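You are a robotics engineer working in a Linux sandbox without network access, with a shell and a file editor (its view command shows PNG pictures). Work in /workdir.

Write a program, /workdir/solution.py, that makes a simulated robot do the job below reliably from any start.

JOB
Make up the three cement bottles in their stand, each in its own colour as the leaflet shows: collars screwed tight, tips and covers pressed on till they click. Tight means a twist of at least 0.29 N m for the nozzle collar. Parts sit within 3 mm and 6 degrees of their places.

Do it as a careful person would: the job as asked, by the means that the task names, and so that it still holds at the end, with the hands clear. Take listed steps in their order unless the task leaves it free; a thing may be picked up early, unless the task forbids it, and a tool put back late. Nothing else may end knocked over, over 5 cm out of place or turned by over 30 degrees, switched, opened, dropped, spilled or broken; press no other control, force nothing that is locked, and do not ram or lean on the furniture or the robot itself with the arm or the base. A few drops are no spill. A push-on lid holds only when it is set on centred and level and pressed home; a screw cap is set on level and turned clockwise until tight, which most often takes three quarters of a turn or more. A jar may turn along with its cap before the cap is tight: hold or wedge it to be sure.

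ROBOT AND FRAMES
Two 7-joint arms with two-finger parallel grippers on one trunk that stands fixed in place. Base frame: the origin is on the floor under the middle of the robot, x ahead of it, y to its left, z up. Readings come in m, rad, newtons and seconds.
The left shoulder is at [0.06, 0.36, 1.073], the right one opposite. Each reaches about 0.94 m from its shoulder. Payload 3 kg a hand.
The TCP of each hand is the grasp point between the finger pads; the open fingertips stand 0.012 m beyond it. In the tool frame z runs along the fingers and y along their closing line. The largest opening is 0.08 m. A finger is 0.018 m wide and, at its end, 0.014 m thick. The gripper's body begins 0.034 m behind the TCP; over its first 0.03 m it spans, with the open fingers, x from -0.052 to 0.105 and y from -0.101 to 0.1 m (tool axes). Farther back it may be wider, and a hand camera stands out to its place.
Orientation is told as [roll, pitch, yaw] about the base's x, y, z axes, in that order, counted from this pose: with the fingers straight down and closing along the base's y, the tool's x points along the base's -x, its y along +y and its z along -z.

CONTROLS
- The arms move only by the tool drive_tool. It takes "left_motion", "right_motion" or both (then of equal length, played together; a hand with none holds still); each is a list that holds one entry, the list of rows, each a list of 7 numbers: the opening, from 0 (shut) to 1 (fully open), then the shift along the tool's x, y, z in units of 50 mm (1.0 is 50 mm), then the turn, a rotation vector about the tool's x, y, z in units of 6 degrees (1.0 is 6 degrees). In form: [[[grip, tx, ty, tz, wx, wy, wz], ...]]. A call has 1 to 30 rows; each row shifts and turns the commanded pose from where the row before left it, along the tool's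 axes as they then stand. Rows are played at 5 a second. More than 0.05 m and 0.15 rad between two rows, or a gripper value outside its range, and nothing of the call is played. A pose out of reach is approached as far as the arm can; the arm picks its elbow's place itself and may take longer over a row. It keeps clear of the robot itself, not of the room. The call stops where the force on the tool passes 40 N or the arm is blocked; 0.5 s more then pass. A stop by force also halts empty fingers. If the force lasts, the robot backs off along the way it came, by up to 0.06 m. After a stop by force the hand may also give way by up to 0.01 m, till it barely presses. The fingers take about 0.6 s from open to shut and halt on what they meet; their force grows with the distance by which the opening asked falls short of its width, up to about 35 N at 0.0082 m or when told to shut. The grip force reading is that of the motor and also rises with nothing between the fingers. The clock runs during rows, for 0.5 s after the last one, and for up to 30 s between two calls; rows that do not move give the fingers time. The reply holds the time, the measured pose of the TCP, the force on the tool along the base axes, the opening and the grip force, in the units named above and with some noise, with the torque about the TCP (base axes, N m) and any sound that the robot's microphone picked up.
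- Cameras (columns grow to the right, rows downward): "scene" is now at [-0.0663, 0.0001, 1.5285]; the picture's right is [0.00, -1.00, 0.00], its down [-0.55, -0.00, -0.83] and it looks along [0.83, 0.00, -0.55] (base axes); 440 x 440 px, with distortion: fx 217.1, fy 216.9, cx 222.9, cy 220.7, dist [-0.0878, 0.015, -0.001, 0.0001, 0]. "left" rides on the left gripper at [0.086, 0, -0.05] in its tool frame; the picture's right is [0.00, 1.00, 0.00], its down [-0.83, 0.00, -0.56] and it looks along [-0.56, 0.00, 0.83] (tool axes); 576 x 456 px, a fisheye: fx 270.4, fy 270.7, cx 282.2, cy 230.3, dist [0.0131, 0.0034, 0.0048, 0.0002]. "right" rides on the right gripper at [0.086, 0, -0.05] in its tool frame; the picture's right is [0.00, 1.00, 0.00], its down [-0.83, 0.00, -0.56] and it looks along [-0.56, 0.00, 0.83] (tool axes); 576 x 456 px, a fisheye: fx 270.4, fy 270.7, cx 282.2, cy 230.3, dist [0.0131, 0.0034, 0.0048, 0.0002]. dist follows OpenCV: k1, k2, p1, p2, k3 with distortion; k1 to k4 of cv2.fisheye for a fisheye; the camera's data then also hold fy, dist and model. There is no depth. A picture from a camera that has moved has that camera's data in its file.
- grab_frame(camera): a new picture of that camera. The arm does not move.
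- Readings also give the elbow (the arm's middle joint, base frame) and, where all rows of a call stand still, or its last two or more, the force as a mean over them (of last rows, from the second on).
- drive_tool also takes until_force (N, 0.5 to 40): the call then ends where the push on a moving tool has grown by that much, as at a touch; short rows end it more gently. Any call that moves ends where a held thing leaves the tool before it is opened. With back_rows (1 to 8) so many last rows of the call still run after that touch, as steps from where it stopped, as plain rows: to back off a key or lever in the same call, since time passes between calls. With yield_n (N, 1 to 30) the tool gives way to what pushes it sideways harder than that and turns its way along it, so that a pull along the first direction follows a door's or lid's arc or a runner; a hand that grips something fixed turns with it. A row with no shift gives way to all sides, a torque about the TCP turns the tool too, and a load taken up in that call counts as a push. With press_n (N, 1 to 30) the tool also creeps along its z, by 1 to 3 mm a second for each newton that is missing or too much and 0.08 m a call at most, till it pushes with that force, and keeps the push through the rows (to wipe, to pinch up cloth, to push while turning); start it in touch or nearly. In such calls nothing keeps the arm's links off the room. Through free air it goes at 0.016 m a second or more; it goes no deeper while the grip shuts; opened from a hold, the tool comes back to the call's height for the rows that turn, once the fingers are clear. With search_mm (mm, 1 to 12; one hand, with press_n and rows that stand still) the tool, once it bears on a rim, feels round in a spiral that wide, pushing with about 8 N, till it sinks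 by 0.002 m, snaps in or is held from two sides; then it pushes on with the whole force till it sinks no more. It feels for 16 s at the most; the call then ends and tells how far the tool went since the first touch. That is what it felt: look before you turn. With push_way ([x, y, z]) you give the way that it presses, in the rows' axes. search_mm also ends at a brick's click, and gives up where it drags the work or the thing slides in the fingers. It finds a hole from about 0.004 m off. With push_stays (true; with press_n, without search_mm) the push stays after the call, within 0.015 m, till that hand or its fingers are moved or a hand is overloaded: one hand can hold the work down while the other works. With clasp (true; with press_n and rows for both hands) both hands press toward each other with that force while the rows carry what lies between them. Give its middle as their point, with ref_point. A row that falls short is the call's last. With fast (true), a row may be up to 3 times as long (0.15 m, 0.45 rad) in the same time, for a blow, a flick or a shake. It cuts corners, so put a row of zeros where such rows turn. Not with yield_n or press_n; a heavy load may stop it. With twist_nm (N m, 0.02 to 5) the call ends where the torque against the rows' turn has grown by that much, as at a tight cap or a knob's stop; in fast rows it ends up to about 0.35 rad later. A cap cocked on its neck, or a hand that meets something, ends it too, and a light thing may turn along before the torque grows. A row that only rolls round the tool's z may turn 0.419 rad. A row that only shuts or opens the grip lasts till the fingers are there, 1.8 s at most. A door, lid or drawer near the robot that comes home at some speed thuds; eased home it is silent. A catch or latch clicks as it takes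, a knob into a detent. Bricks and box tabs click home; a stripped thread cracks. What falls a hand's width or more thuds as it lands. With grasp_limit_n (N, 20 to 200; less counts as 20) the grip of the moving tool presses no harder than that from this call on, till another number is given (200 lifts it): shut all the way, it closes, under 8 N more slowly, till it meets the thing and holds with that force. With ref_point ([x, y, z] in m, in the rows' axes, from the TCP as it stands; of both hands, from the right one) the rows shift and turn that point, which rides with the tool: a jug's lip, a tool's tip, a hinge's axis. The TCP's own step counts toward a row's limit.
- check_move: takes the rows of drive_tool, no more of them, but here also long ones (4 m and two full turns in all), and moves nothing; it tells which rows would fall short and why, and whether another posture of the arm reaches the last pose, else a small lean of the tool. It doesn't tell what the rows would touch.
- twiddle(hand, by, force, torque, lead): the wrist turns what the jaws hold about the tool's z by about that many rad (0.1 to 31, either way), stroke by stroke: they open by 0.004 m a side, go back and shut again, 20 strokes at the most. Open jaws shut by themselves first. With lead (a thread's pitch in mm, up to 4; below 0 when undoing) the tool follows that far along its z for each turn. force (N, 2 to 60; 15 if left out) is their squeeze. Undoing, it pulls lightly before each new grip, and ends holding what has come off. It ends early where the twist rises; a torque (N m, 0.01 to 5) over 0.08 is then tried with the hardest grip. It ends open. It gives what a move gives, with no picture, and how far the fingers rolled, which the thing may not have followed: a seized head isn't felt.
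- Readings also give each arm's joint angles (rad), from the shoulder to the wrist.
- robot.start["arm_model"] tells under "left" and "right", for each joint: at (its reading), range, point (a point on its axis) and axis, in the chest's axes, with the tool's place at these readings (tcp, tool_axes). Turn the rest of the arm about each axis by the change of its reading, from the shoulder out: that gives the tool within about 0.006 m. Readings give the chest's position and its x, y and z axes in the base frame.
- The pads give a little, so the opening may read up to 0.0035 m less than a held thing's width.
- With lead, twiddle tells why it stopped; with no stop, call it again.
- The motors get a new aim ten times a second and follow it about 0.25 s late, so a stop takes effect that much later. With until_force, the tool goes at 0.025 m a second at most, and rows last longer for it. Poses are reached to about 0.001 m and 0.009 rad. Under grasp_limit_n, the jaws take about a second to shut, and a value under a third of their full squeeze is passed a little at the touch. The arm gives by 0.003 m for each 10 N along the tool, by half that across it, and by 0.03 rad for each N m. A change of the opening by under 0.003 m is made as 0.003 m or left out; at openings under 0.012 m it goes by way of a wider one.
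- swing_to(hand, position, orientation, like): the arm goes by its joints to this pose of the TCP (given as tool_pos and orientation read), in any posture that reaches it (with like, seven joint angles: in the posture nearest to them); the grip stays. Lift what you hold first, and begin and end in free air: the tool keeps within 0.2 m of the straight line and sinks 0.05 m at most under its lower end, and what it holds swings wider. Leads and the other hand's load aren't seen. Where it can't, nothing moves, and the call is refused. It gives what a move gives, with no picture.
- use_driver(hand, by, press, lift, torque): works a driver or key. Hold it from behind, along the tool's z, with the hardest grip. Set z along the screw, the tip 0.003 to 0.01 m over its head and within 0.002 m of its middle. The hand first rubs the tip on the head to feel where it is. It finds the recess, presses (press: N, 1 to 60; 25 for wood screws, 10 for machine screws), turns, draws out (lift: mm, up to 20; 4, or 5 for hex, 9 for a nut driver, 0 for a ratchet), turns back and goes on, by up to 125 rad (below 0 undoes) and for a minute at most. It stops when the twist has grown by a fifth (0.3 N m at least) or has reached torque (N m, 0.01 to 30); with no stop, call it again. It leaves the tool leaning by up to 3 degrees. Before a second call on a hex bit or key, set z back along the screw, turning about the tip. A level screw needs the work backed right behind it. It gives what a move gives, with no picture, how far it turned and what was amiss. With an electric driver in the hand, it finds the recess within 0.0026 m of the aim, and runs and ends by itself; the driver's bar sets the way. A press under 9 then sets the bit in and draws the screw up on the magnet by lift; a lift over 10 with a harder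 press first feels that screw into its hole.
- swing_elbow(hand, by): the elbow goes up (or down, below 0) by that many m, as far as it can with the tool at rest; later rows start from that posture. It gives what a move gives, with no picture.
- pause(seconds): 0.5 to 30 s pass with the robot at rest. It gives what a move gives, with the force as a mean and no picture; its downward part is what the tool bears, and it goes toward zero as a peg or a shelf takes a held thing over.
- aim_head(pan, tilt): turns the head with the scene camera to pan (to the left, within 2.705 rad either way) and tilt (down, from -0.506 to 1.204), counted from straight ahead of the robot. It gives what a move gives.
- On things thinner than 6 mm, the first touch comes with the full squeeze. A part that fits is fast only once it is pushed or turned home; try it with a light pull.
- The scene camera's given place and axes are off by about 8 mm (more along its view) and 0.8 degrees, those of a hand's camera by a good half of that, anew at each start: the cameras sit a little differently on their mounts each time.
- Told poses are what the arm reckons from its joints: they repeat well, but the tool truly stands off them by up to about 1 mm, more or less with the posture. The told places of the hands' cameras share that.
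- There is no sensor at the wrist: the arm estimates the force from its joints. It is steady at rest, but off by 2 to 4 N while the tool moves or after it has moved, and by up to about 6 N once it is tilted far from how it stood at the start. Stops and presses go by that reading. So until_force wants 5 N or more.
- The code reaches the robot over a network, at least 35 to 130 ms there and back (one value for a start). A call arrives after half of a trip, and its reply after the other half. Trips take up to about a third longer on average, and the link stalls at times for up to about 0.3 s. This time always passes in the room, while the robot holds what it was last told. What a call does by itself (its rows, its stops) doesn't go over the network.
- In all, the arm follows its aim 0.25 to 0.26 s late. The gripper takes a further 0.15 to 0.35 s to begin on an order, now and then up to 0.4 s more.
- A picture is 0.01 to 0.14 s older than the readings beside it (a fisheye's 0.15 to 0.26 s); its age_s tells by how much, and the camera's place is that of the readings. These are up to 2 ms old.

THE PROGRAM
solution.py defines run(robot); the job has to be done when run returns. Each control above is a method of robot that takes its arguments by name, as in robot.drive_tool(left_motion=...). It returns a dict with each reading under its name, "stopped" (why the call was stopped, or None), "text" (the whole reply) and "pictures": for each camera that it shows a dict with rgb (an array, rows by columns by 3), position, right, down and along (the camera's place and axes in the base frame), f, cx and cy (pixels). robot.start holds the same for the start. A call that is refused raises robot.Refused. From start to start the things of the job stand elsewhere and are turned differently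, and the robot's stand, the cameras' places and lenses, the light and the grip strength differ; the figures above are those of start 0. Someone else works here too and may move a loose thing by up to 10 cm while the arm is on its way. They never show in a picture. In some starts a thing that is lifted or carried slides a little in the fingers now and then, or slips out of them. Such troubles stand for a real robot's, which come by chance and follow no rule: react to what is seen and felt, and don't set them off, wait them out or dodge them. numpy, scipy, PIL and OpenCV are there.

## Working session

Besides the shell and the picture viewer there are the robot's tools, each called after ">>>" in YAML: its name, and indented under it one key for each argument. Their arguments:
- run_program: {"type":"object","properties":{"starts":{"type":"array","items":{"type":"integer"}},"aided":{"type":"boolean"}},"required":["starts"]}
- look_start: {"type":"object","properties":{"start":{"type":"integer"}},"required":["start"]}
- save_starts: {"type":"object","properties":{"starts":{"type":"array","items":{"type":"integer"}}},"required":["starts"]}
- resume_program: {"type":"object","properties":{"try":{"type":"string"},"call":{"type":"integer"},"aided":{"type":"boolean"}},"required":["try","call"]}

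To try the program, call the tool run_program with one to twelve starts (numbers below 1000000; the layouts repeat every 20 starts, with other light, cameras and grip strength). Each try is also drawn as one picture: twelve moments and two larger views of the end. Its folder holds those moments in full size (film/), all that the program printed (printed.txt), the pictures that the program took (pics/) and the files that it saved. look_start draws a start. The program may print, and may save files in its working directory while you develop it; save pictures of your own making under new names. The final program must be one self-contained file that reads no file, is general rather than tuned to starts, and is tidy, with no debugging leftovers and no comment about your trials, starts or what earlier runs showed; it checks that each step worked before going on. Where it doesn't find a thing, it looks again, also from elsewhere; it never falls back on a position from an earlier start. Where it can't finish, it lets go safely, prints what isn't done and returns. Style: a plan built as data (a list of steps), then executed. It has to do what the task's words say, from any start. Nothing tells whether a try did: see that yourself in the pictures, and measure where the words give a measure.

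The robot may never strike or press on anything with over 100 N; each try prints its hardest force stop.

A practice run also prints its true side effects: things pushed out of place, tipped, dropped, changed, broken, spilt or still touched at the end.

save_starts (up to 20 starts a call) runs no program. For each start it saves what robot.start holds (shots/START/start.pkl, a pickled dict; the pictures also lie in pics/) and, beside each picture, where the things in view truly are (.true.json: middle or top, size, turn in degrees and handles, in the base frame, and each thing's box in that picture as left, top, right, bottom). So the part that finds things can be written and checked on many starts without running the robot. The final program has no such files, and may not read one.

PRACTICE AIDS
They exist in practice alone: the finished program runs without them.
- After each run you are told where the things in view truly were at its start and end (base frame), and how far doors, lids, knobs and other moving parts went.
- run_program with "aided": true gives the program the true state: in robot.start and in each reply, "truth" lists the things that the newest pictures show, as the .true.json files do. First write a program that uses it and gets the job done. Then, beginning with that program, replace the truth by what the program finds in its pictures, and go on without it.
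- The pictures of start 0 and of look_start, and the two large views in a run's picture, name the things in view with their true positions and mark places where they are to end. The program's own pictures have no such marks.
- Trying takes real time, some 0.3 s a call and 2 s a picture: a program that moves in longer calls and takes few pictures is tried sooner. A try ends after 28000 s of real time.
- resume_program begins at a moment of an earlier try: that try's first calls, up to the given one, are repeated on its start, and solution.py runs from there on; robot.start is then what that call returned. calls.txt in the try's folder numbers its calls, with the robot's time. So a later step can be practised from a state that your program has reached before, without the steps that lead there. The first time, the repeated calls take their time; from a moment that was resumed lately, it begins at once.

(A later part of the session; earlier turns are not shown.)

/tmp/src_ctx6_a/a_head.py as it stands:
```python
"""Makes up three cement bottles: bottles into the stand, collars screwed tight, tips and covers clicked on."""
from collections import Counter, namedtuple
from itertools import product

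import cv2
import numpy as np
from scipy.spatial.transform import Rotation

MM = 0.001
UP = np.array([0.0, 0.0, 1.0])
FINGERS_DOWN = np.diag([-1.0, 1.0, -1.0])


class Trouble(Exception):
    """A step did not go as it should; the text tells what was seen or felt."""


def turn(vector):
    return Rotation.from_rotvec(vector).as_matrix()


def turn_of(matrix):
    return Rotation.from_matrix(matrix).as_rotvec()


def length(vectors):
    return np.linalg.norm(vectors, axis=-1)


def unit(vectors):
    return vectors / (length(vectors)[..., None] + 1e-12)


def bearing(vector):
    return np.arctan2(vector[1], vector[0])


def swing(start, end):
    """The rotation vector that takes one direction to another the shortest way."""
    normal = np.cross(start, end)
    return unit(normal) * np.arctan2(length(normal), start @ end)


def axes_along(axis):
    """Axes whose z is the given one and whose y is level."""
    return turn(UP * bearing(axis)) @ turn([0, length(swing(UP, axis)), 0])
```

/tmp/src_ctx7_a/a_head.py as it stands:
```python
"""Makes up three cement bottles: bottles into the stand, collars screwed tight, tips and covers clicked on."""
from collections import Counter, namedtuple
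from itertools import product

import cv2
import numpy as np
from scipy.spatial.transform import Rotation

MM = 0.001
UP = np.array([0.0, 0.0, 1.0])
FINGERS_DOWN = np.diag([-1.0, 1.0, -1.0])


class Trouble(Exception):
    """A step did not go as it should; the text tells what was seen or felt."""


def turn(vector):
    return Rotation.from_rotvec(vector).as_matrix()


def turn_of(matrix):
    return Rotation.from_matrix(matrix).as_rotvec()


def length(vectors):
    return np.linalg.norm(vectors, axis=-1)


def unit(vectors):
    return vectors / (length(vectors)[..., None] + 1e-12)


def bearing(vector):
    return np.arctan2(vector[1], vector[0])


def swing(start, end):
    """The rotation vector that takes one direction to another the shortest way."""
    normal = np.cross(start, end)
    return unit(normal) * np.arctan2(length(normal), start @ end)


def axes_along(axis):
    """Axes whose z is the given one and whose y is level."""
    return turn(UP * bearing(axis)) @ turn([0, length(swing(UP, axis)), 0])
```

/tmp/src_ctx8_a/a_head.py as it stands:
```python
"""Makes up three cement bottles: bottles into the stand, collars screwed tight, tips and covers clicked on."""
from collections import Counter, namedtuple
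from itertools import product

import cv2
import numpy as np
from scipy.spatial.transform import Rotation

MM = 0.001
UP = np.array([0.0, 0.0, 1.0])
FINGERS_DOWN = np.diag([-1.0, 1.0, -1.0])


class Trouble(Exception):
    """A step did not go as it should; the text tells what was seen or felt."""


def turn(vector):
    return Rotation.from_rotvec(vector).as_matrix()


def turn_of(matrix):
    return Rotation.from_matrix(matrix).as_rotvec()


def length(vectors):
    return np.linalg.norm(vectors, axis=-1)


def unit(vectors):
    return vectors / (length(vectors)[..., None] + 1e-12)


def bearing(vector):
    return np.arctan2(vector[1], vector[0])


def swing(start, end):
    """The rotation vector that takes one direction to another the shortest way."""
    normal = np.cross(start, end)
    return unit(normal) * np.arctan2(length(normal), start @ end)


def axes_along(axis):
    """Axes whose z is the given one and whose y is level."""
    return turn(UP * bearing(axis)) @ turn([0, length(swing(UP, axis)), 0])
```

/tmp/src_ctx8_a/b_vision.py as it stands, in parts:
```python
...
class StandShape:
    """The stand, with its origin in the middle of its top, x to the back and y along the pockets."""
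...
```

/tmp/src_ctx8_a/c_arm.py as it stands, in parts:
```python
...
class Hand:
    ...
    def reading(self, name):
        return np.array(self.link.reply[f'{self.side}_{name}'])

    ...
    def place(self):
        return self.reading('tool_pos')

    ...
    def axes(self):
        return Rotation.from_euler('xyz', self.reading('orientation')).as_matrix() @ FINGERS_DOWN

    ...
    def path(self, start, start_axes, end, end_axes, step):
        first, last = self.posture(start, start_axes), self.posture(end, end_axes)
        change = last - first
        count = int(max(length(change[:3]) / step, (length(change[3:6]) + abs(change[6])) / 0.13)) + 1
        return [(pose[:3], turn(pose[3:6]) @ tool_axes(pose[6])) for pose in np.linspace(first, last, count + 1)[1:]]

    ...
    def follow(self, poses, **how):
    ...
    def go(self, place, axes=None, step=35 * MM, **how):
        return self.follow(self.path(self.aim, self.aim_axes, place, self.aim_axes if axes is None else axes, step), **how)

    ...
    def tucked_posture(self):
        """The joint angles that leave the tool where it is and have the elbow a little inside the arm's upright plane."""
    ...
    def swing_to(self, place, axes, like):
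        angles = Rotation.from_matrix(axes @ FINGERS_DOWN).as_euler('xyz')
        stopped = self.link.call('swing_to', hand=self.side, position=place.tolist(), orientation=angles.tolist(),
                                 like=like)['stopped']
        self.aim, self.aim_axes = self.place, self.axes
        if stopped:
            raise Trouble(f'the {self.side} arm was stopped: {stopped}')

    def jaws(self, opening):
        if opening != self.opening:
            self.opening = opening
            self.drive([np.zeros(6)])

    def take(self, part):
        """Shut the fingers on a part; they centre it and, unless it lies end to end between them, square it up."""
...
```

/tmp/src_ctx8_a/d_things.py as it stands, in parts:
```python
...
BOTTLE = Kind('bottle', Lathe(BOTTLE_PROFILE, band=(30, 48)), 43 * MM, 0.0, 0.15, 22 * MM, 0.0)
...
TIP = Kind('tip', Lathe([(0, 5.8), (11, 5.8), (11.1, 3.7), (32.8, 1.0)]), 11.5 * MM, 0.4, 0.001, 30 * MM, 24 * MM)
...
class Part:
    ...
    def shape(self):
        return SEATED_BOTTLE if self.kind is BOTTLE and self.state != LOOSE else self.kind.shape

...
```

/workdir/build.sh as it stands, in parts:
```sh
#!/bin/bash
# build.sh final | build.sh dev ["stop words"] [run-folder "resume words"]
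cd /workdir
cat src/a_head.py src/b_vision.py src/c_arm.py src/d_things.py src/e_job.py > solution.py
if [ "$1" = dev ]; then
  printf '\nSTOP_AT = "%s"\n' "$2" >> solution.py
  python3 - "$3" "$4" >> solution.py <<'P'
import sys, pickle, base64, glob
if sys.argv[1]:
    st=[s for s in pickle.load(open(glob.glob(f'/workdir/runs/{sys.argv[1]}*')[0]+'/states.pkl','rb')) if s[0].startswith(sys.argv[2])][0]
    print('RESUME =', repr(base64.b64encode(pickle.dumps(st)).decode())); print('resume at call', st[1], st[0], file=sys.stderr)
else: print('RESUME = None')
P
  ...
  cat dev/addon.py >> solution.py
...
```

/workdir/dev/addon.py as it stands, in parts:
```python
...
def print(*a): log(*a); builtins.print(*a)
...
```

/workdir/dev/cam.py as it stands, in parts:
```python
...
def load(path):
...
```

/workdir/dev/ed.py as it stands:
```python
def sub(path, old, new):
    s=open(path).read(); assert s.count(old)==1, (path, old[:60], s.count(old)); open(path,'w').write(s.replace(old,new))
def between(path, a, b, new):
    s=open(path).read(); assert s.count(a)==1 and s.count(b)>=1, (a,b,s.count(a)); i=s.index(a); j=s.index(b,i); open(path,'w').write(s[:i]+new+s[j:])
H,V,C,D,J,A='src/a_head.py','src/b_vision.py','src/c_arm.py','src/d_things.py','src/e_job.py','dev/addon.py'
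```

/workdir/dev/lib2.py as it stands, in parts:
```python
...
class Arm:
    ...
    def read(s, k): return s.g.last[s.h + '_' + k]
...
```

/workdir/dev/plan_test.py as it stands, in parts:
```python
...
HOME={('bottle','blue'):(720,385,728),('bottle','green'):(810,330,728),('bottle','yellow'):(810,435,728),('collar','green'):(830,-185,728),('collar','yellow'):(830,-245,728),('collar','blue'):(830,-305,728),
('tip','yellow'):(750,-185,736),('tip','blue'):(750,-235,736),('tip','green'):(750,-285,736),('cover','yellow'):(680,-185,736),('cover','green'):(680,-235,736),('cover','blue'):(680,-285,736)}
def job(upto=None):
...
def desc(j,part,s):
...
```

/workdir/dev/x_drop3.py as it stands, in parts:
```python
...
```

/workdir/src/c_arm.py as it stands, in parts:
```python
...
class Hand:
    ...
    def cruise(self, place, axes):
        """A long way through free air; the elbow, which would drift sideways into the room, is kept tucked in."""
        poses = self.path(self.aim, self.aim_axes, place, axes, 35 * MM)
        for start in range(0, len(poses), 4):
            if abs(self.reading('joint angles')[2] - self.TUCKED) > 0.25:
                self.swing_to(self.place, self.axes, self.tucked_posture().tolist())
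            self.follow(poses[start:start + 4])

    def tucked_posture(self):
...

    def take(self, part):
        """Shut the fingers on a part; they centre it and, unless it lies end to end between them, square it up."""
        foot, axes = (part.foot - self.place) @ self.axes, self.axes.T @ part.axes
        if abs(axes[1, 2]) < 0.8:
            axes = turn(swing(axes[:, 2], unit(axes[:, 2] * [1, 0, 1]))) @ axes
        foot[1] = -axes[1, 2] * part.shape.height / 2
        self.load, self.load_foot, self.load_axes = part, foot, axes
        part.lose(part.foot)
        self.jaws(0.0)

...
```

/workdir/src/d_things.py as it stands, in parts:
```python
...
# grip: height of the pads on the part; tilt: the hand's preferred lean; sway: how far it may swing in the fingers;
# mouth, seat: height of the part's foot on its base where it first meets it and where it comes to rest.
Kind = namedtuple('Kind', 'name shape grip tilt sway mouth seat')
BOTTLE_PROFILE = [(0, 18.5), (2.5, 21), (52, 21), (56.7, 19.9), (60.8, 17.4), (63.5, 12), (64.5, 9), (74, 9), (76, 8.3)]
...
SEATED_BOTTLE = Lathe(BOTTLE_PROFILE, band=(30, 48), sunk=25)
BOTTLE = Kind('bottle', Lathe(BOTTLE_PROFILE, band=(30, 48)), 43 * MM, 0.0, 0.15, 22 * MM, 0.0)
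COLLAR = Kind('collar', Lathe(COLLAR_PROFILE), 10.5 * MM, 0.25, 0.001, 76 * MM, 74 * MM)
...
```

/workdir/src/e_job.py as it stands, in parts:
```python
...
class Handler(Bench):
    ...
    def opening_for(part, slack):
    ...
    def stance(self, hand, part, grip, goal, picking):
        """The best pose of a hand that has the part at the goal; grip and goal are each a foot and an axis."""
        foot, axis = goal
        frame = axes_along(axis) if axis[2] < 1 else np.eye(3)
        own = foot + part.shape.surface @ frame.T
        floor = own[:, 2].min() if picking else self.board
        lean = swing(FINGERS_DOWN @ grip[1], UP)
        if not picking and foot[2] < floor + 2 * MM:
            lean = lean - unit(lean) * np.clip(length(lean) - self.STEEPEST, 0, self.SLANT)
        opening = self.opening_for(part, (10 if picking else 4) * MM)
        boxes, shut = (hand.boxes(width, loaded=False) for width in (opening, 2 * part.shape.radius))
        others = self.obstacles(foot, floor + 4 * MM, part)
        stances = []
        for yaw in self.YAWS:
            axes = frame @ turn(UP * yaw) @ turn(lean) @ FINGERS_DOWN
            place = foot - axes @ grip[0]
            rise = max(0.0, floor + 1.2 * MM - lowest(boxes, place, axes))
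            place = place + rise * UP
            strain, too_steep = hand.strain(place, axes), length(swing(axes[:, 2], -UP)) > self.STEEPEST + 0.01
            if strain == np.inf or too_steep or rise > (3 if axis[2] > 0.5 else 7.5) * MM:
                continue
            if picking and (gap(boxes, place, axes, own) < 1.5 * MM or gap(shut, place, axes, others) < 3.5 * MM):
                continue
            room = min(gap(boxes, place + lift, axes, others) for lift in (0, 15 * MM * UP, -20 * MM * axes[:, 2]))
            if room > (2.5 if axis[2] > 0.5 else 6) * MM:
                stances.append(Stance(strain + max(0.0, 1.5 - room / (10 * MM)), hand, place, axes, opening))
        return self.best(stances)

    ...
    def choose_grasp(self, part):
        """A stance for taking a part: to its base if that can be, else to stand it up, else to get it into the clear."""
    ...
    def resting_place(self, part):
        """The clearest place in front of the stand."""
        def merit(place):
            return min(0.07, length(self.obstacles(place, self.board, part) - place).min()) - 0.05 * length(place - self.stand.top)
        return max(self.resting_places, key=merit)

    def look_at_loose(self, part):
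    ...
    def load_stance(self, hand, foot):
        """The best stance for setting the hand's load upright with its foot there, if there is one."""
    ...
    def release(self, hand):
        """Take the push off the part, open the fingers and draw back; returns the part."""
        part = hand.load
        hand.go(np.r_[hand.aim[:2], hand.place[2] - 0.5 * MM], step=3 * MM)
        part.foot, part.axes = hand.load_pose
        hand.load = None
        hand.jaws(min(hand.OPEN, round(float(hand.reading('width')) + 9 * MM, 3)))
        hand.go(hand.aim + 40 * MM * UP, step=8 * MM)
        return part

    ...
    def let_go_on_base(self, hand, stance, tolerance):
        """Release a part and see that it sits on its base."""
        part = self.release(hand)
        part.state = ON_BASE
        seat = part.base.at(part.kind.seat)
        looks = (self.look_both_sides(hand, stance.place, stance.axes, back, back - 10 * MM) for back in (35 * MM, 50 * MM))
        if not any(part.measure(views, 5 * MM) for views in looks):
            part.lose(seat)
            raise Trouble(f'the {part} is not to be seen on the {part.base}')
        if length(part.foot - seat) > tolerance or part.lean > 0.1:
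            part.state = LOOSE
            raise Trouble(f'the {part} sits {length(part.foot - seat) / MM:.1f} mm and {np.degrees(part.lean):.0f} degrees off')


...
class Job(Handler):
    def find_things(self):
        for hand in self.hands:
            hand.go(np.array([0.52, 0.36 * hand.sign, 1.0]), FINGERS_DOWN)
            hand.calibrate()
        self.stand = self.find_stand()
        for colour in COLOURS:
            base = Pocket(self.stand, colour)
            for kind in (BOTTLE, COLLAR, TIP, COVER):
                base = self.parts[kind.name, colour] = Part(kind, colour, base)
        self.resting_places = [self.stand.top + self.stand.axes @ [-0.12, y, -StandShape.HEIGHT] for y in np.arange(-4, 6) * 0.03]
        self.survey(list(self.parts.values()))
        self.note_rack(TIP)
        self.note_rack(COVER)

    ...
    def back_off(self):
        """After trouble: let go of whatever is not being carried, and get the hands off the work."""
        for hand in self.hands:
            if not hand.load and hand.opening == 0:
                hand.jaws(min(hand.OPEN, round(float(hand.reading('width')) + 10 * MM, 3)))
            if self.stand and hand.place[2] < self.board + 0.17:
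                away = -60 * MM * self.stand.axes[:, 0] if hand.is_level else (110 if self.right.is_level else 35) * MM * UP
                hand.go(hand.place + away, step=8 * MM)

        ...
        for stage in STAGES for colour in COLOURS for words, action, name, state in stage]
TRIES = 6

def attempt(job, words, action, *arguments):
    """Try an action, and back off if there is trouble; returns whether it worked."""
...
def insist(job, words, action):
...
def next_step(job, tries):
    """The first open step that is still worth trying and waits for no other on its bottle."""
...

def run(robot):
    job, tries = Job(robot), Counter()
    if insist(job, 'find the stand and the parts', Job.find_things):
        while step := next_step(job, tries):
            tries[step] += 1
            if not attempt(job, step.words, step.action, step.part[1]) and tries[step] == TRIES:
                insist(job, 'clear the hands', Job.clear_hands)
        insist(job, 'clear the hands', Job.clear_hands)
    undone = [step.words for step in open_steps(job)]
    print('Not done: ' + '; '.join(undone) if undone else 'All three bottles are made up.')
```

```bash
cd /workdir; ./build.sh final; cat > /tmp/rise2.py <<'E'
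exec(open('/workdir/dev/plan_test.py').read().split("if __name__=='__main__':\n    for k in HOME")[0])
S=pickle.load(open('/workdir/runs/044_start24/states.pkl','rb')) if 0 else None
j=job(TIP); p=j.parts['tip','green']
print(j.stand.top,j.board,j.resting_places[4])
for mid,d in (((659.7,-43.3,733.9),111),((630.9,54.2,735.1),157),((628.7,53.7,734.8),-146)):
  ax=turn(UP*np.radians(d))[:,0]
  p.foot,p.axes=np.array(mid)*MM-ax*p.shape.height/2,axes_along(ax)
  s=j.choose_grasp(p); h=s.hand; print(desc(j,p,s), s.place)
  f,a=p.foot,p.axes
  for dz in (0,-1,-2):
    for dl in (0,0.01,0.02,0.03,-0.02):
        p.foot,p.axes=f,a
        j.link.reply=dict(j.link.reply); j.link.reply[h.side+'_tool_pos']=s.place+dz*MM*UP; j.link.reply[h.side+'_orientation']=Rotation.from_matrix(s.axes@turn([0,dl,0])@FINGERS_DOWN).as_euler('xyz')
        h.jaws=lambda o:None; h.take(p); j.link.reply[h.side+'_width']=0.011
        u=j.load_stance(h,j.resting_place(p)); print(dz,dl,desc(j,p,u and u._replace(opening=None)),end=' | '); h.load=None
    print()
E
python3 /tmp/rise2.py; grep -n 'stand' runs/044_start24/log.txt | cut -c1-200
```

```text
1378 solution.py
[0.76 0.06 0.76] 0.728 [0.64 0.06 0.73]
r c 0.74 yaw 15 lean 0 bend 0.64 z 13.6 open 40 askew 0.99 [ 0.66 -0.04  0.74]
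0 0 NONE | 0 0.01 NONE | 0 0.02 NONE | 0 0.03 NONE | 0 -0.02 NONE | 
-1 0 NONE | -1 0.01 NONE | -1 0.02 NONE | -1 0.03 NONE | -1 -0.02 NONE | 
-2 0 NONE | -2 0.01 NONE | -2 0.02 NONE | -2 0.03 NONE | -2 -0.02 NONE | 
r c 3.39 yaw -23 lean 28 bend 0.31 z 17.4 open 32 askew 0.00 [0.63 0.05 0.75]
0 0 r c 0.23 yaw 120 lean 53 bend 0.68 z 16.0 | 0 0.01 r c 0.23 yaw 120 lean 53 bend 0.67 z 16.0 | 0 0.02 r c 0.23 yaw 120 lean 53 bend 0.67 z 16.0 | 0 0.03 r c 0.23 yaw 120 lean 53 bend 0.67 z 16.0 | 0 -0.02 r c 0.23 yaw 120 lean 53 bend 0.68 z 16.0 | 
-1 0 r c 0.23 yaw 120 lean 53 bend 0.67 z 16.0 | -1 0.01 r c 0.23 yaw 120 lean 53 bend 0.67 z 16.0 | -1 0.02 r c 0.23 yaw 120 lean 53 bend 0.67 z 16.0 | -1 0.03 r c 0.23 yaw 120 lean 53 bend 0.67 z 16.0 | -1 -0.02 r c 0.23 yaw 120 lean 53 bend 0.67 z 16.0 | 
-2 0 r c 0.23 yaw 120 lean 53 bend 0.67 z 16.0 | -2 0.01 r c 0.23 yaw 120 lean 53 bend 0.67 z 16.0 | -2 0.02 r c 0.23 yaw 120 lean 53 bend 0.67 z 16.0 | -2 0.03 r c 0.23 yaw 120 lean 53 bend 0.67 z 16.0 | -2 -0.02 r c 0.23 yaw 120 lean 53 bend 0.67 z 16.0 | 
l c 3.50 yaw 34 lean 28 bend 0.22 z 17.1 open 32 askew 0.00 [0.63 0.06 0.75]
0 0 l c 0.24 yaw -120 lean 53 bend 0.49 z 16.0 | 0 0.01 l c 0.24 yaw -120 lean 53 bend 0.49 z 16.0 | 0 0.02 l c 0.24 yaw -120 lean 53 bend 0.49 z 16.0 | 0 0.03 l c 0.24 yaw -120 lean 53 bend 0.49 z 16.0 | 0 -0.02 l c 0.24 yaw -120 lean 53 bend 0.49 z 16.0 | 
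-1 0 l c 0.24 yaw -120 lean 53 bend 0.49 z 16.0 | -1 0.01 l c 0.24 yaw -120 lean 53 bend 0.49 z 16.0 | -1 0.02 l c 0.24 yaw -120 lean 53 bend 0.49 z 16.0 | -1 0.03 l c 0.24 yaw -120 lean 53 bend 0.49 z 16.0 | -1 -0.02 l c 0.24 yaw -120 lean 53 bend 0.49 z 16.0 | 
-2 0 l c 0.24 yaw -120 lean 53 bend 0.49 z 16.0 | -2 0.01 l c 0.24 yaw -120 lean 53 bend 0.49 z 16.0 | -2 0.02 l c 0.24 yaw -120 lean 53 bend 0.49 z 16.0 | -2 0.03 l c 0.24 yaw -120 lean 53 bend 0.49 z 16.0 | -2 -0.02 l c 0.24 yaw -120 lean 53 bend 0.49 z 16.0 | 
2:   #12 stand NO [ 518.2  124.5 1084.4] yaw 36.0 m 0.00 [([0.755, 0.055, 0.742], -90.0)]
3:   #12 stand ok [754.   54.4 752.9] yaw 0.0 m 1.00 [([0.755, 0.055, 0.742], -90.0)]
53:   #216 stand ok [754.7  55.5 754.9] yaw -0.1 m 0.82 [([0.755, 0.055, 0.742], -90.0)]
```

```bash
cd /workdir; cp -r src /tmp/src_ctx9_a; python3 - <<'E'
exec(open('dev/ed.py').read())
sub(J,"""        return max(self.resting_places, key=merit)
""","""        return max((np.r_[place[:2], self.board] for place in self.resting_places), key=merit)
""")
sub(J,"""[self.stand.top + self.stand.axes @ [-0.12, y, -StandShape.HEIGHT] for y in np.arange(-4, 6) * 0.03]""",
      """[self.stand.top + self.stand.axes @ [-0.12, y, 0] for y in np.arange(-4, 6) * 0.03]""")
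sub(C,"""        poses = self.path(self.aim, self.aim_axes, place, axes, 35 * MM)
        for start in range(0, len(poses), 4):
            if abs(self.reading('joint angles')[2] - self.TUCKED) > 0.25:
                self.swing_to(self.place, self.axes, self.tucked_posture().tolist())
            self.follow(poses[start:start + 4])
""","""        for _ in range(25):
            if abs(self.reading('joint angles')[2] - self.TUCKED) > 0.25:
                self.swing_to(self.place, self.axes, self.tucked_posture().tolist())
            poses = self.path(self.aim, self.aim_axes, place, axes, 35 * MM)
            self.follow(poses[:4])
            if len(poses) <= 4:
                return
        raise Trouble(f'the {self.side} hand does not get on its way')
""")
sub(J,"""        opening = self.opening_for(part, (10 if picking else 4) * MM)
""","""        opening = self.opening_for(part, 10 * MM if picking else part.kind.slack)
""")
sub(D,"""# mouth, seat: height of the part's foot on its base where it first meets it and where it comes to rest.
Kind = namedtuple('Kind', 'name shape grip tilt sway mouth seat')""",
"""# mouth, seat: height of the part's foot on its base where it first meets it and where it comes to rest;
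# slack: how far each finger moves away to let it go.
Kind = namedtuple('Kind', 'name shape grip tilt sway mouth seat slack', defaults=[4 * MM])""")
sub(D,"43 * MM, 0.0, 0.15, 22 * MM, 0.0)","43 * MM, 0.0, 0.15, 22 * MM, 0.0, 12 * MM)")
sub(J,'''        """Take the push off the part, open the fingers and draw back; returns the part."""
''','''        """Take the push off the part, open the fingers and draw back; returns the part.

        A bottle can cling to one pad, so it is wiped off downward and the fingers open wide before they rise.
        """
''')
sub(J,"""        hand.jaws(min(hand.OPEN, round(float(hand.reading('width')) + 9 * MM, 3)))
        hand.go(hand.aim + 40 * MM * UP, step=8 * MM)
""","""        hand.ease_open(9 * MM)
        if part.kind is BOTTLE and part.stands:
            hand.go(hand.aim - 4 * MM * UP, step=2 * MM, until_force=8)
            hand.jaws(self.opening_for(part, part.kind.slack))
        hand.go(hand.aim + 40 * MM * UP, step=8 * MM)
""")
sub(J,"""                hand.jaws(min(hand.OPEN, round(float(hand.reading('width')) + 10 * MM, 3)))
""","""                hand.ease_open(10 * MM)
""")
sub(C,"""    def take(self, part):
""","""    def ease_open(self, by):
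        self.jaws(min(self.OPEN, round(float(self.reading('width')) + by, 3)))

    def take(self, part):
""")
between(J,"def run(robot):","    undone = ","""def run(robot):
    job, tries = Job(robot), Counter()
    ready = insist(job, 'find the stand and the parts', Job.find_things)
    while ready and (step := next_step(job, tries)):
        tries[step] += 1
        if not attempt(job, step.words, step.action, step.part[1]) and tries[step] == TRIES:
            ready = insist(job, 'clear the hands', Job.clear_hands)
    if ready:
        insist(job, 'clear the hands', Job.clear_hands)
""")
sub(J,"TRIES = 6","TRIES = 8")
E
./build.sh final; python3 dev/plan_test.py x 2>&1 | cut -c1-330; grep -h -A3 'release .* bottle' runs/040*/log.txt runs/03[5-8]*/log.txt | grep 'bottle ok' | sed 's/.*tilt \([0-9.]*\)\/.*/\1/' | sort -n | awk '{a[NR]=$1} END {print NR, a[int(NR/2)], a[int(NR*0.9)], a[NR-2], a[NR-1], a[NR]}'
```

```text
1392 solution.py
('bottle', 'blue') l c 0.22 yaw 0 lean 0 bend 0.64 z 47.0 open 62 askew 0.00 | base l c 0.01 yaw -15 lean 0 bend 0.86 z 75.0 1.2
('bottle', 'green') l c 0.30 yaw 30 lean 0 bend 0.89 z 47.0 open 62 askew 0.00 | base l c 0.04 yaw -15 lean 0 bend 0.95 z 75.0 1.2
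('bottle', 'yellow') l c 0.58 yaw -30 lean 0 bend 0.90 z 47.0 open 62 askew 0.00 | base l c 0.23 yaw -30 lean 0 bend 1.11 z 75.0 1.1
('collar', 'green') r c 1.06 yaw -30 lean 14 bend 0.66 z 15.1 open 46 askew 0.00 | base r c 0.62 yaw 30 lean 14 bend 0.69 z 97.1 1.2
('collar', 'yellow') r c 1.40 yaw 90 lean 14 bend 0.89 z 15.1 open 46 askew 0.00 | base r c 0.62 yaw 30 lean 14 bend 0.58 z 97.1 1.3
('collar', 'blue') r c 1.15 yaw 90 lean 23 bend 0.85 z 15.8 open 46 askew 0.00 | base r c 0.60 yaw 45 lean 23 bend 0.60 z 97.8 0.8
('tip', 'yellow') r c 1.11 yaw -45 lean 23 bend 0.40 z 23.8 open 32 askew 0.00 | base r c 0.72 yaw 0 lean 23 bend 0.42 z 117.8 1.5
('tip', 'blue') r c 1.15 yaw 90 lean 23 bend 0.58 z 23.8 open 32 askew 0.00 | base r c 0.67 yaw 60 lean 23 bend 0.67 z 117.8 0.7
('tip', 'green') r c 1.11 yaw 75 lean 23 bend 0.45 z 23.8 open 32 askew 0.00 | base r c 0.67 yaw 60 lean 23 bend 0.53 z 117.8 0.9
('cover', 'yellow') l c 0.94 yaw -45 lean 23 bend 0.43 z 24.2 open 33 askew 0.00 | base l c 0.46 yaw -30 lean 23 bend 0.44 z 145.2 1.9
('cover', 'green') r c 1.09 yaw 90 lean 23 bend 0.42 z 24.2 open 33 askew 0.00 | base r c 0.48 yaw 30 lean 23 bend 0.49 z 145.2 1.1
('cover', 'blue') r c 1.11 yaw 90 lean 23 bend 0.45 z 24.2 open 33 askew 0.00 | base r c 0.49 yaw 30 lean 23 bend 0.64 z 145.2 0.7
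('tip', 'blue') 30 r c 0.98 yaw 15 lean 0 bend 0.60 z 13.5 open 21 askew 0.26 | lay 120 y 55 r c 1.24 yaw 120 lean 0 bend 0.72 z 14.5 | r c 3.37 yaw -60 lean 28 bend 0.75 z 16.1 open 32 askew 0.00 | up y 55 r c 0.24 yaw 120 lean 53 bend 0.68 z 16.0 slant 9 | r c 1.12 yaw -30 lean 23 bend 0.45 z 15.8 open 32 askew 0.00 | base r c
('tip', 'blue') 120 r c 1.16 yaw 15 lean 0 bend 0.61 z 13.5 open 40 askew 0.97 | lay 150 y 55 r c 0.21 yaw 45 lean 0 bend 0.72 z 14.5 | r c 3.32 yaw -30 lean 28 bend 0.39 z 16.1 open 32 askew 0.00 | up y 55 r c 0.23 yaw 120 lean 53 bend 0.68 z 16.0 slant 9 | r c 1.09 yaw -30 lean 23 bend 0.45 z 15.8 open 32 askew 0.00 | base r c
('tip', 'blue') 200 r c 0.56 yaw 15 lean 0 bend 0.62 z 13.5 open 19 askew 0.09 | lay -150 y 55 r c 0.19 yaw 30 lean 0 bend 0.73 z 14.5 | l c 3.53 yaw 30 lean 28 bend 0.18 z 16.1 open 32 askew 0.00 | up y 55 l c 0.24 yaw -120 lean 53 bend 0.49 z 16.0 slant 9 | r c 1.10 yaw -30 lean 23 bend 0.45 z 15.8 open 32 askew 0.00 | base r 
('cover', 'blue') 30 r c 0.70 yaw 15 lean 0 bend 0.60 z 13.6 open 25 askew 0.26 | lay 120 y 55 r c 1.37 yaw 120 lean 0 bend 0.72 z 14.6 | r c 3.37 yaw -60 lean 28 bend 0.76 z 16.1 open 33 askew 0.00 | up y 55 r c 0.24 yaw 120 lean 53 bend 0.67 z 16.0 slant 9 | r c 1.07 yaw -30 lean 23 bend 0.45 z 16.2 open 33 askew 0.00 | base r
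('cover', 'blue') 120 r c 1.00 yaw 15 lean 0 bend 0.61 z 13.6 open 36 askew 0.97 | lay 150 y 55 r c 0.21 yaw 45 lean 0 bend 0.72 z 14.6 | r c 3.32 yaw -30 lean 28 bend 0.39 z 16.1 open 33 askew 0.00 | up y 55 r c 0.23 yaw 120 lean 53 bend 0.67 z 16.0 slant 9 | r c 1.04 yaw -30 lean 23 bend 0.45 z 16.2 open 33 askew 0.00 | base r
('cover', 'blue') 200 r c 0.23 yaw 15 lean 0 bend 0.62 z 13.6 open 21 askew 0.09 | lay -150 y 55 r c 0.19 yaw 30 lean 0 bend 0.73 z 14.6 | l c 3.53 yaw 30 lean 28 bend 0.18 z 16.1 open 33 askew 0.00 | up y 55 l c 0.24 yaw -120 lean 53 bend 0.49 z 16.0 slant 9 | r c 1.05 yaw -30 lean 23 bend 0.45 z 16.2 open 33 askew 0.00 | base 
('collar', 'blue') 30 r c 0.06 yaw 30 lean 0 bend 0.81 z 15.3 open 32 askew 0.00 | lay 120 y 55 r c 1.84 yaw 120 lean 0 bend 0.72 z 16.3 | r c 3.08 yaw -60 lean 28 bend 0.76 z 16.5 open 46 askew 0.00 | up y 55 r c 0.24 yaw 120 lean 53 bend 0.67 z 16.0 slant 9 | l c 0.79 yaw 45 lean 14 bend 0.46 z 15.1 open 46 askew 0.00 | base l
('collar', 'blue') 120 r c 0.15 yaw -60 lean 0 bend 0.84 z 15.3 open 32 askew 0.00 | lay -150 y 55 r c 0.23 yaw 30 lean 0 bend 0.74 z 16.3 | l c 3.23 yaw 30 lean 28 bend 0.18 z 16.5 open 46 askew 0.00 | up y 55 l c 0.24 yaw -120 lean 53 bend 0.48 z 16.0 slant 9 | l c 0.79 yaw 45 lean 14 bend 0.46 z 15.1 open 46 askew 0.00 | base
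('collar', 'blue') 200 r c 0.24 yaw 15 lean 0 bend 0.86 z 15.3 open 33 askew 0.09 | lay -150 y 55 r c 0.19 yaw 30 lean 0 bend 0.74 z 16.3 | l c 3.23 yaw 30 lean 28 bend 0.18 z 16.5 open 46 askew 0.00 | up y 55 l c 0.24 yaw -120 lean 53 bend 0.48 z 16.0 slant 9 | l c 0.79 yaw 45 lean 14 bend 0.46 z 15.1 open 46 askew 0.00 | base 
('bottle', 'blue') 30 l c 0.06 yaw 30 lean 0 bend 0.61 z 23.0 open 49 askew 0.00 | lay -150 y 55 l c 0.48 yaw -150 lean 0 bend 0.58 z 24.0 | l c 2.40 yaw 26 lean 32 bend 0.49 z 27.2 open 62 askew 0.00 | up y 55 l c 0.14 yaw 30 lean 53 bend 0.96 z 45.3 slant 9 | l c 0.27 yaw -30 lean 0 bend 0.61 z 47.0 open 62 askew 0.00 | base l
('bottle', 'blue') 120 l c 1.19 yaw -30 lean 0 bend 0.59 z 23.0 open 69 askew 0.50 | lay 150 y 55 l c 0.18 yaw -30 lean 0 bend 0.59 z 24.0 | r c 2.47 yaw -26 lean 32 bend 0.71 z 27.2 open 62 askew 0.00 | up y 55 r c 0.19 yaw -45 lean 53 bend 0.72 z 45.3 slant 9 | l c 0.22 yaw -30 lean 0 bend 0.61 z 47.0 open 62 askew 0.00 | base
('bottle', 'blue') 200 l c 0.25 yaw 15 lean 0 bend 0.60 z 23.0 open 52 askew 0.09 | lay 150 y 55 l c 0.20 yaw -30 lean 0 bend 0.58 z 24.0 | r c 2.47 yaw -26 lean 32 bend 0.71 z 27.2 open 62 askew 0.00 | up y 55 r c 0.19 yaw -45 lean 53 bend 0.72 z 45.3 slant 9 | l c 0.25 yaw -30 lean 0 bend 0.61 z 47.0 open 62 askew 0.00 | base 
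72 0.7 1.3 1.8 1.8 5.7
```

```bash
cd /workdir; python3 - <<'E'
exec(open('dev/ed.py').read())
sub(J,"""        if length(part.foot - seat) > tolerance or part.lean > 0.1:""","""        if length(part.foot - seat) > tolerance or part.lean > (0.07 if part.kind is BOTTLE else 0.1):""")
E
EXTRA=dev/x_drop3.py ./build.sh dev ""
```

```text
1547 solution.py
```

>>> run_program:
  starts: [24,37,21,25,30,33]
  aided: true

```text
start 24: the program ran to its end; ended at 1726 s after 1465 calls; force stops 0; side effects: none; picture: runs/045_start24/film.png
truly, at the start (base frame, m): blue-banded bottle middle [0.72, 0.385, 0.766], turned -90.0 degrees; green-banded bottle middle [0.81, 0.33, 0.766], turned -90.0 degrees; yellow-banded bottle middle [0.81, 0.435, 0.766], turned -90.0 degrees; nozzle collar middle [0.83, -0.305, 0.743], turned -90.0 degrees; dispensing tip middle [0.75, -0.235, 0.752], turned -90.0 degrees; tip cover middle [0.68, -0.285, 0.75], turned -90.0 degrees; nozzle collar middle [0.83, -0.185, 0.743], turned -90.0 degrees; dispensing tip middle [0.75, -0.285, 0.752], turned -90.0 degrees; tip cover middle [0.68, -0.235, 0.75], turned -90.0 degrees; nozzle collar middle [0.83, -0.245, 0.743], turned -90.0 degrees; dispensing tip middle [0.75, -0.185, 0.752], turned -90.0 degrees; tip cover middle [0.68, -0.185, 0.75], turned -90.0 degrees; bottle stand middle [0.755, 0.055, 0.742], turned -90.0 degrees; cement bottle board middle [0.75, 0.055, 0.73], turned -90.0 degrees
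truly, at the end (base frame, m): blue-banded bottle middle [0.757, 0.128, 0.772], turned -104.0 degrees; green-banded bottle middle [0.757, 0.054, 0.772], turned -105.0 degrees; yellow-banded bottle middle [0.756, -0.02, 0.772], turned -134.0 degrees; nozzle collar middle [0.757, 0.128, 0.815], turned -148.0 degrees; dispensing tip middle [0.757, 0.129, 0.841], turned -151.0 degrees; tip cover middle [0.757, 0.129, 0.849], turned -151.0 degrees; nozzle collar middle [0.757, 0.054, 0.815], turned -71.0 degrees; dispensing tip middle [0.757, 0.054, 0.84], turned -108.0 degrees; tip cover middle [0.757, 0.054, 0.849], turned -120.0 degrees; nozzle collar middle [0.756, -0.02, 0.815], turned -74.0 degrees; dispensing tip middle [0.756, -0.02, 0.84], turned 180.0 degrees; tip cover middle [0.756, -0.02, 0.849], turned -75.0 degrees
The blue collar took a twist of about 0.45 N m.
The green collar took a twist of about 0.47 N m.
The yellow collar took a twist of about 0.54 N m.
press the green tip on: the green tip is not between the fingers
press the yellow cover on: the yellow cover is not between the fingers
All three bottles are made up.

start 37: the program ran to its end; ended at 2185 s after 1733 calls; force stops 0; side effects: none; picture: runs/045_start37/film.png
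truly, at the start (base frame, m): blue-banded bottle middle [0.72, 0.385, 0.766], turned -90.0 degrees; green-banded bottle middle [0.81, 0.33, 0.766], turned -90.0 degrees; yellow-banded bottle middle [0.81, 0.435, 0.766], turned -90.0 degrees; nozzle collar middle [0.83, -0.305, 0.743], turned -90.0 degrees; dispensing tip middle [0.75, -0.235, 0.752], turned -90.0 degrees; tip cover middle [0.68, -0.285, 0.75], turned -90.0 degrees; nozzle collar middle [0.83, -0.185, 0.743], turned -90.0 degrees; dispensing tip middle [0.75, -0.285, 0.752], turned -90.0 degrees; tip cover middle [0.68, -0.235, 0.75], turned -90.0 degrees; nozzle collar middle [0.83, -0.245, 0.743], turned -90.0 degrees; dispensing tip middle [0.75, -0.185, 0.752], turned -90.0 degrees; tip cover middle [0.68, -0.185, 0.75], turned -90.0 degrees; bottle stand middle [0.755, 0.055, 0.742], turned -90.0 degrees
truly, at the end (base frame, m): blue-banded bottle middle [0.757, 0.129, 0.772], turned -102.0 degrees; green-banded bottle middle [0.757, 0.053, 0.772], turned -102.0 degrees; yellow-banded bottle middle [0.757, -0.02, 0.772], turned -125.0 degrees; nozzle collar middle [0.757, 0.129, 0.815], turned -148.0 degrees; dispensing tip middle [0.758, 0.129, 0.841], turned -150.0 degrees; tip cover middle [0.758, 0.129, 0.849], turned -151.0 degrees; nozzle collar middle [0.757, 0.053, 0.815], turned -27.0 degrees; dispensing tip middle [0.757, 0.053, 0.841], turned 138.0 degrees; tip cover middle [0.758, 0.053, 0.849], turned -81.0 degrees; nozzle collar middle [0.757, -0.02, 0.815], turned -64.0 degrees; dispensing tip middle [0.757, -0.02, 0.84], turned -149.0 degrees; tip cover middle [0.758, -0.021, 0.849], turned -74.0 degrees
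The blue collar took a twist of about 0.47 N m.
The green collar took a twist of about 0.53 N m.
The yellow collar took a twist of about 0.50 N m.
press the green tip on: the green tip is not between the fingers
press the yellow tip on: the yellow tip finds no way on to the yellow collar
press the green cover on: the green cover is not between the fingers
All three bottles are made up.

start 21: the program ran to its end; ended at 1674 s after 1409 calls; force stops 0; side effects: none; picture: runs/045_start21/film.png
truly, at the start (base frame, m): blue-banded bottle middle [0.72, 0.385, 0.766], turned -90.0 degrees; green-banded bottle middle [0.81, 0.33, 0.766], turned -90.0 degrees; yellow-banded bottle middle [0.81, 0.435, 0.766], turned -90.0 degrees; nozzle collar middle [0.83, -0.305, 0.743], turned -90.0 degrees; dispensing tip middle [0.75, -0.235, 0.752], turned -90.0 degrees; tip cover middle [0.68, -0.285, 0.75], turned -90.0 degrees; nozzle collar middle [0.83, -0.185, 0.743], turned -90.0 degrees; dispensing tip middle [0.75, -0.285, 0.752], turned -90.0 degrees; tip cover middle [0.68, -0.235, 0.75], turned -90.0 degrees; nozzle collar middle [0.83, -0.245, 0.743], turned -90.0 degrees; dispensing tip middle [0.75, -0.185, 0.752], turned -90.0 degrees; tip cover middle [0.68, -0.185, 0.75], turned -90.0 degrees; bottle stand middle [0.755, 0.055, 0.742], turned -90.0 degrees; cement bottle board middle [0.75, 0.055, 0.73], turned -90.0 degrees
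truly, at the end (base frame, m): blue-banded bottle middle [0.757, 0.129, 0.772], turned -82.0 degrees; green-banded bottle middle [0.757, 0.054, 0.772], turned -106.0 degrees; yellow-banded bottle middle [0.756, -0.02, 0.772], turned -127.0 degrees; nozzle collar middle [0.757, 0.129, 0.815], turned -137.0 degrees; dispensing tip middle [0.757, 0.129, 0.841], turned -150.0 degrees; tip cover middle [0.757, 0.129, 0.849], turned 138.0 degrees; nozzle collar middle [0.757, 0.054, 0.815], turned -30.0 degrees; dispensing tip middle [0.757, 0.054, 0.841], turned 160.0 degrees; tip cover middle [0.757, 0.054, 0.849], turned -151.0 degrees; nozzle collar middle [0.756, -0.02, 0.815], turned -28.0 degrees; dispensing tip middle [0.757, -0.02, 0.841], turned -45.0 degrees; tip cover middle [0.757, -0.02, 0.849], turned -74.0 degrees
The blue collar took a twist of about 0.52 N m.
The green collar took a twist of about 0.53 N m.
The yellow collar took a twist of about 0.48 N m.
press the green tip on: the green tip is not between the fingers
press the blue cover on: the blue cover is not between the fingers
All three bottles are made up.

start 25: the program ran to its end; ended at 1624 s after 1406 calls; force stops 0; side effects: none; picture: runs/045_start25/film.png
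truly, at the start (base frame, m): blue-banded bottle middle [0.72, 0.385, 0.766], turned -90.0 degrees; green-banded bottle middle [0.81, 0.33, 0.766], turned -90.0 degrees; yellow-banded bottle middle [0.81, 0.435, 0.766], turned -90.0 degrees; nozzle collar middle [0.83, -0.305, 0.743], turned -90.0 degrees; dispensing tip middle [0.75, -0.235, 0.752], turned -90.0 degrees; tip cover middle [0.68, -0.285, 0.75], turned -90.0 degrees; nozzle collar middle [0.83, -0.185, 0.743], turned -90.0 degrees; dispensing tip middle [0.75, -0.285, 0.752], turned -90.0 degrees; tip cover middle [0.68, -0.235, 0.75], turned -90.0 degrees; nozzle collar middle [0.83, -0.245, 0.743], turned -90.0 degrees; dispensing tip middle [0.75, -0.185, 0.752], turned -90.0 degrees; tip cover middle [0.68, -0.185, 0.75], turned -90.0 degrees; bottle stand middle [0.755, 0.055, 0.742], turned -90.0 degrees; cement bottle board middle [0.75, 0.055, 0.73], turned -90.0 degrees
truly, at the end (base frame, m): blue-banded bottle middle [0.757, 0.129, 0.772], turned -179.0 degrees; green-banded bottle middle [0.757, 0.054, 0.772], turned -104.0 degrees; yellow-banded bottle middle [0.756, -0.02, 0.772], turned -130.0 degrees; nozzle collar middle [0.757, 0.129, 0.815], turned 135.0 degrees; dispensing tip middle [0.757, 0.129, 0.841], turned -150.0 degrees; tip cover middle [0.757, 0.129, 0.849], turned 9.0 degrees; nozzle collar middle [0.757, 0.054, 0.815], turned -43.0 degrees; dispensing tip middle [0.757, 0.054, 0.84], turned 149.0 degrees; tip cover middle [0.757, 0.054, 0.849], turned -120.0 degrees; nozzle collar middle [0.756, -0.02, 0.815], turned -39.0 degrees; dispensing tip middle [0.757, -0.02, 0.841], turned -164.0 degrees; tip cover middle [0.757, -0.02, 0.849], turned -75.0 degrees
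The blue collar took a twist of about 0.54 N m.
The green collar took a twist of about 0.59 N m.
The yellow collar took a twist of about 0.52 N m.
press the green tip on: the green tip is not between the fingers
press the blue cover on: the blue cover is not between the fingers
All three bottles are made up.

start 30: the program ran to its end; ended at 1882 s after 1613 calls; force stops 0; side effects: none; picture: runs/045_start30/film.png
truly, at the start (base frame, m): blue-banded bottle middle [0.72, 0.385, 0.766], turned -90.0 degrees; green-banded bottle middle [0.81, 0.33, 0.766], turned -90.0 degrees; yellow-banded bottle middle [0.81, 0.435, 0.766], turned -90.0 degrees; nozzle collar middle [0.83, -0.305, 0.743], turned -90.0 degrees; dispensing tip middle [0.75, -0.235, 0.752], turned -90.0 degrees; tip cover middle [0.68, -0.285, 0.75], turned -90.0 degrees; nozzle collar middle [0.83, -0.185, 0.743], turned -90.0 degrees; dispensing tip middle [0.75, -0.285, 0.752], turned -90.0 degrees; tip cover middle [0.68, -0.235, 0.75], turned -90.0 degrees; nozzle collar middle [0.83, -0.245, 0.743], turned -90.0 degrees; dispensing tip middle [0.75, -0.185, 0.752], turned -90.0 degrees; tip cover middle [0.68, -0.185, 0.75], turned -90.0 degrees; bottle stand middle [0.755, 0.055, 0.742], turned -90.0 degrees; cement bottle board middle [0.75, 0.055, 0.73], turned -90.0 degrees
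truly, at the end (base frame, m): blue-banded bottle middle [0.758, 0.129, 0.772], turned -106.0 degrees; green-banded bottle middle [0.758, 0.054, 0.772], turned -104.0 degrees; yellow-banded bottle middle [0.757, -0.021, 0.772], turned -131.0 degrees; nozzle collar middle [0.758, 0.129, 0.815], turned -153.0 degrees; dispensing tip middle [0.758, 0.129, 0.84], turned -152.0 degrees; tip cover middle [0.758, 0.129, 0.849], turned -150.0 degrees; nozzle collar middle [0.758, 0.054, 0.815], turned -45.0 degrees; dispensing tip middle [0.758, 0.054, 0.841], turned 135.0 degrees; tip cover middle [0.758, 0.054, 0.849], turned -120.0 degrees; nozzle collar middle [0.757, -0.021, 0.815], turned -71.0 degrees; dispensing tip middle [0.757, -0.021, 0.84], turned -89.0 degrees; tip cover middle [0.757, -0.021, 0.849], turned 110.0 degrees
The blue collar took a twist of about 0.51 N m.
The green collar took a twist of about 0.59 N m.
The yellow collar took a twist of about 0.55 N m.
press the green tip on: the green tip is not between the fingers
press the yellow cover on: the yellow cover is not between the fingers
All three bottles are made up.

start 33: the program ran to its end; ended at 2239 s after 1853 calls; force stops 0; side effects: none; picture: runs/045_start33/film.png
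truly, at the start (base frame, m): blue-banded bottle middle [0.72, 0.385, 0.766], turned -90.0 degrees; green-banded bottle middle [0.81, 0.33, 0.766], turned -90.0 degrees; yellow-banded bottle middle [0.81, 0.435, 0.766], turned -90.0 degrees; nozzle collar middle [0.83, -0.305, 0.743], turned -90.0 degrees; dispensing tip middle [0.75, -0.235, 0.752], turned -90.0 degrees; tip cover middle [0.68, -0.285, 0.75], turned -90.0 degrees; nozzle collar middle [0.83, -0.185, 0.743], turned -90.0 degrees; dispensing tip middle [0.75, -0.285, 0.752], turned -90.0 degrees; tip cover middle [0.68, -0.235, 0.75], turned -90.0 degrees; nozzle collar middle [0.83, -0.245, 0.743], turned -90.0 degrees; dispensing tip middle [0.75, -0.185, 0.752], turned -90.0 degrees; tip cover middle [0.68, -0.185, 0.75], turned -90.0 degrees; bottle stand middle [0.755, 0.055, 0.742], turned -90.0 degrees; cement bottle board middle [0.75, 0.055, 0.73], turned -90.0 degrees
truly, at the end (base frame, m): blue-banded bottle middle [0.757, 0.129, 0.772], turned -105.0 degrees; green-banded bottle middle [0.757, 0.054, 0.772], turned 179.0 degrees; yellow-banded bottle middle [0.756, -0.021, 0.772], turned 153.0 degrees; nozzle collar middle [0.757, 0.129, 0.815], turned -150.0 degrees; dispensing tip middle [0.757, 0.129, 0.84], turned -76.0 degrees; tip cover middle [0.757, 0.129, 0.849], turned -120.0 degrees; nozzle collar middle [0.757, 0.054, 0.815], turned -106.0 degrees; dispensing tip middle [0.757, 0.054, 0.84], turned -56.0 degrees; tip cover middle [0.757, 0.054, 0.849], turned -150.0 degrees; nozzle collar middle [0.756, -0.021, 0.815], turned -141.0 degrees; dispensing tip middle [0.756, -0.021, 0.841], turned -88.0 degrees; tip cover middle [0.756, -0.021, 0.849], turned 51.0 degrees
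The blue collar took a twist of about 0.43 N m.
The green collar took a twist of about 0.56 N m.
The yellow collar took a twist of about 0.44 N m.
press the blue tip on: the blue tip is not between the fingers
press the green tip on: the green tip is not between the fingers
press the yellow tip on: the yellow tip is not between the fingers
press the yellow tip on: the yellow tip is not between the fingers
press the yellow cover on: the yellow cover is not between the fingers
All three bottles are made up.
```

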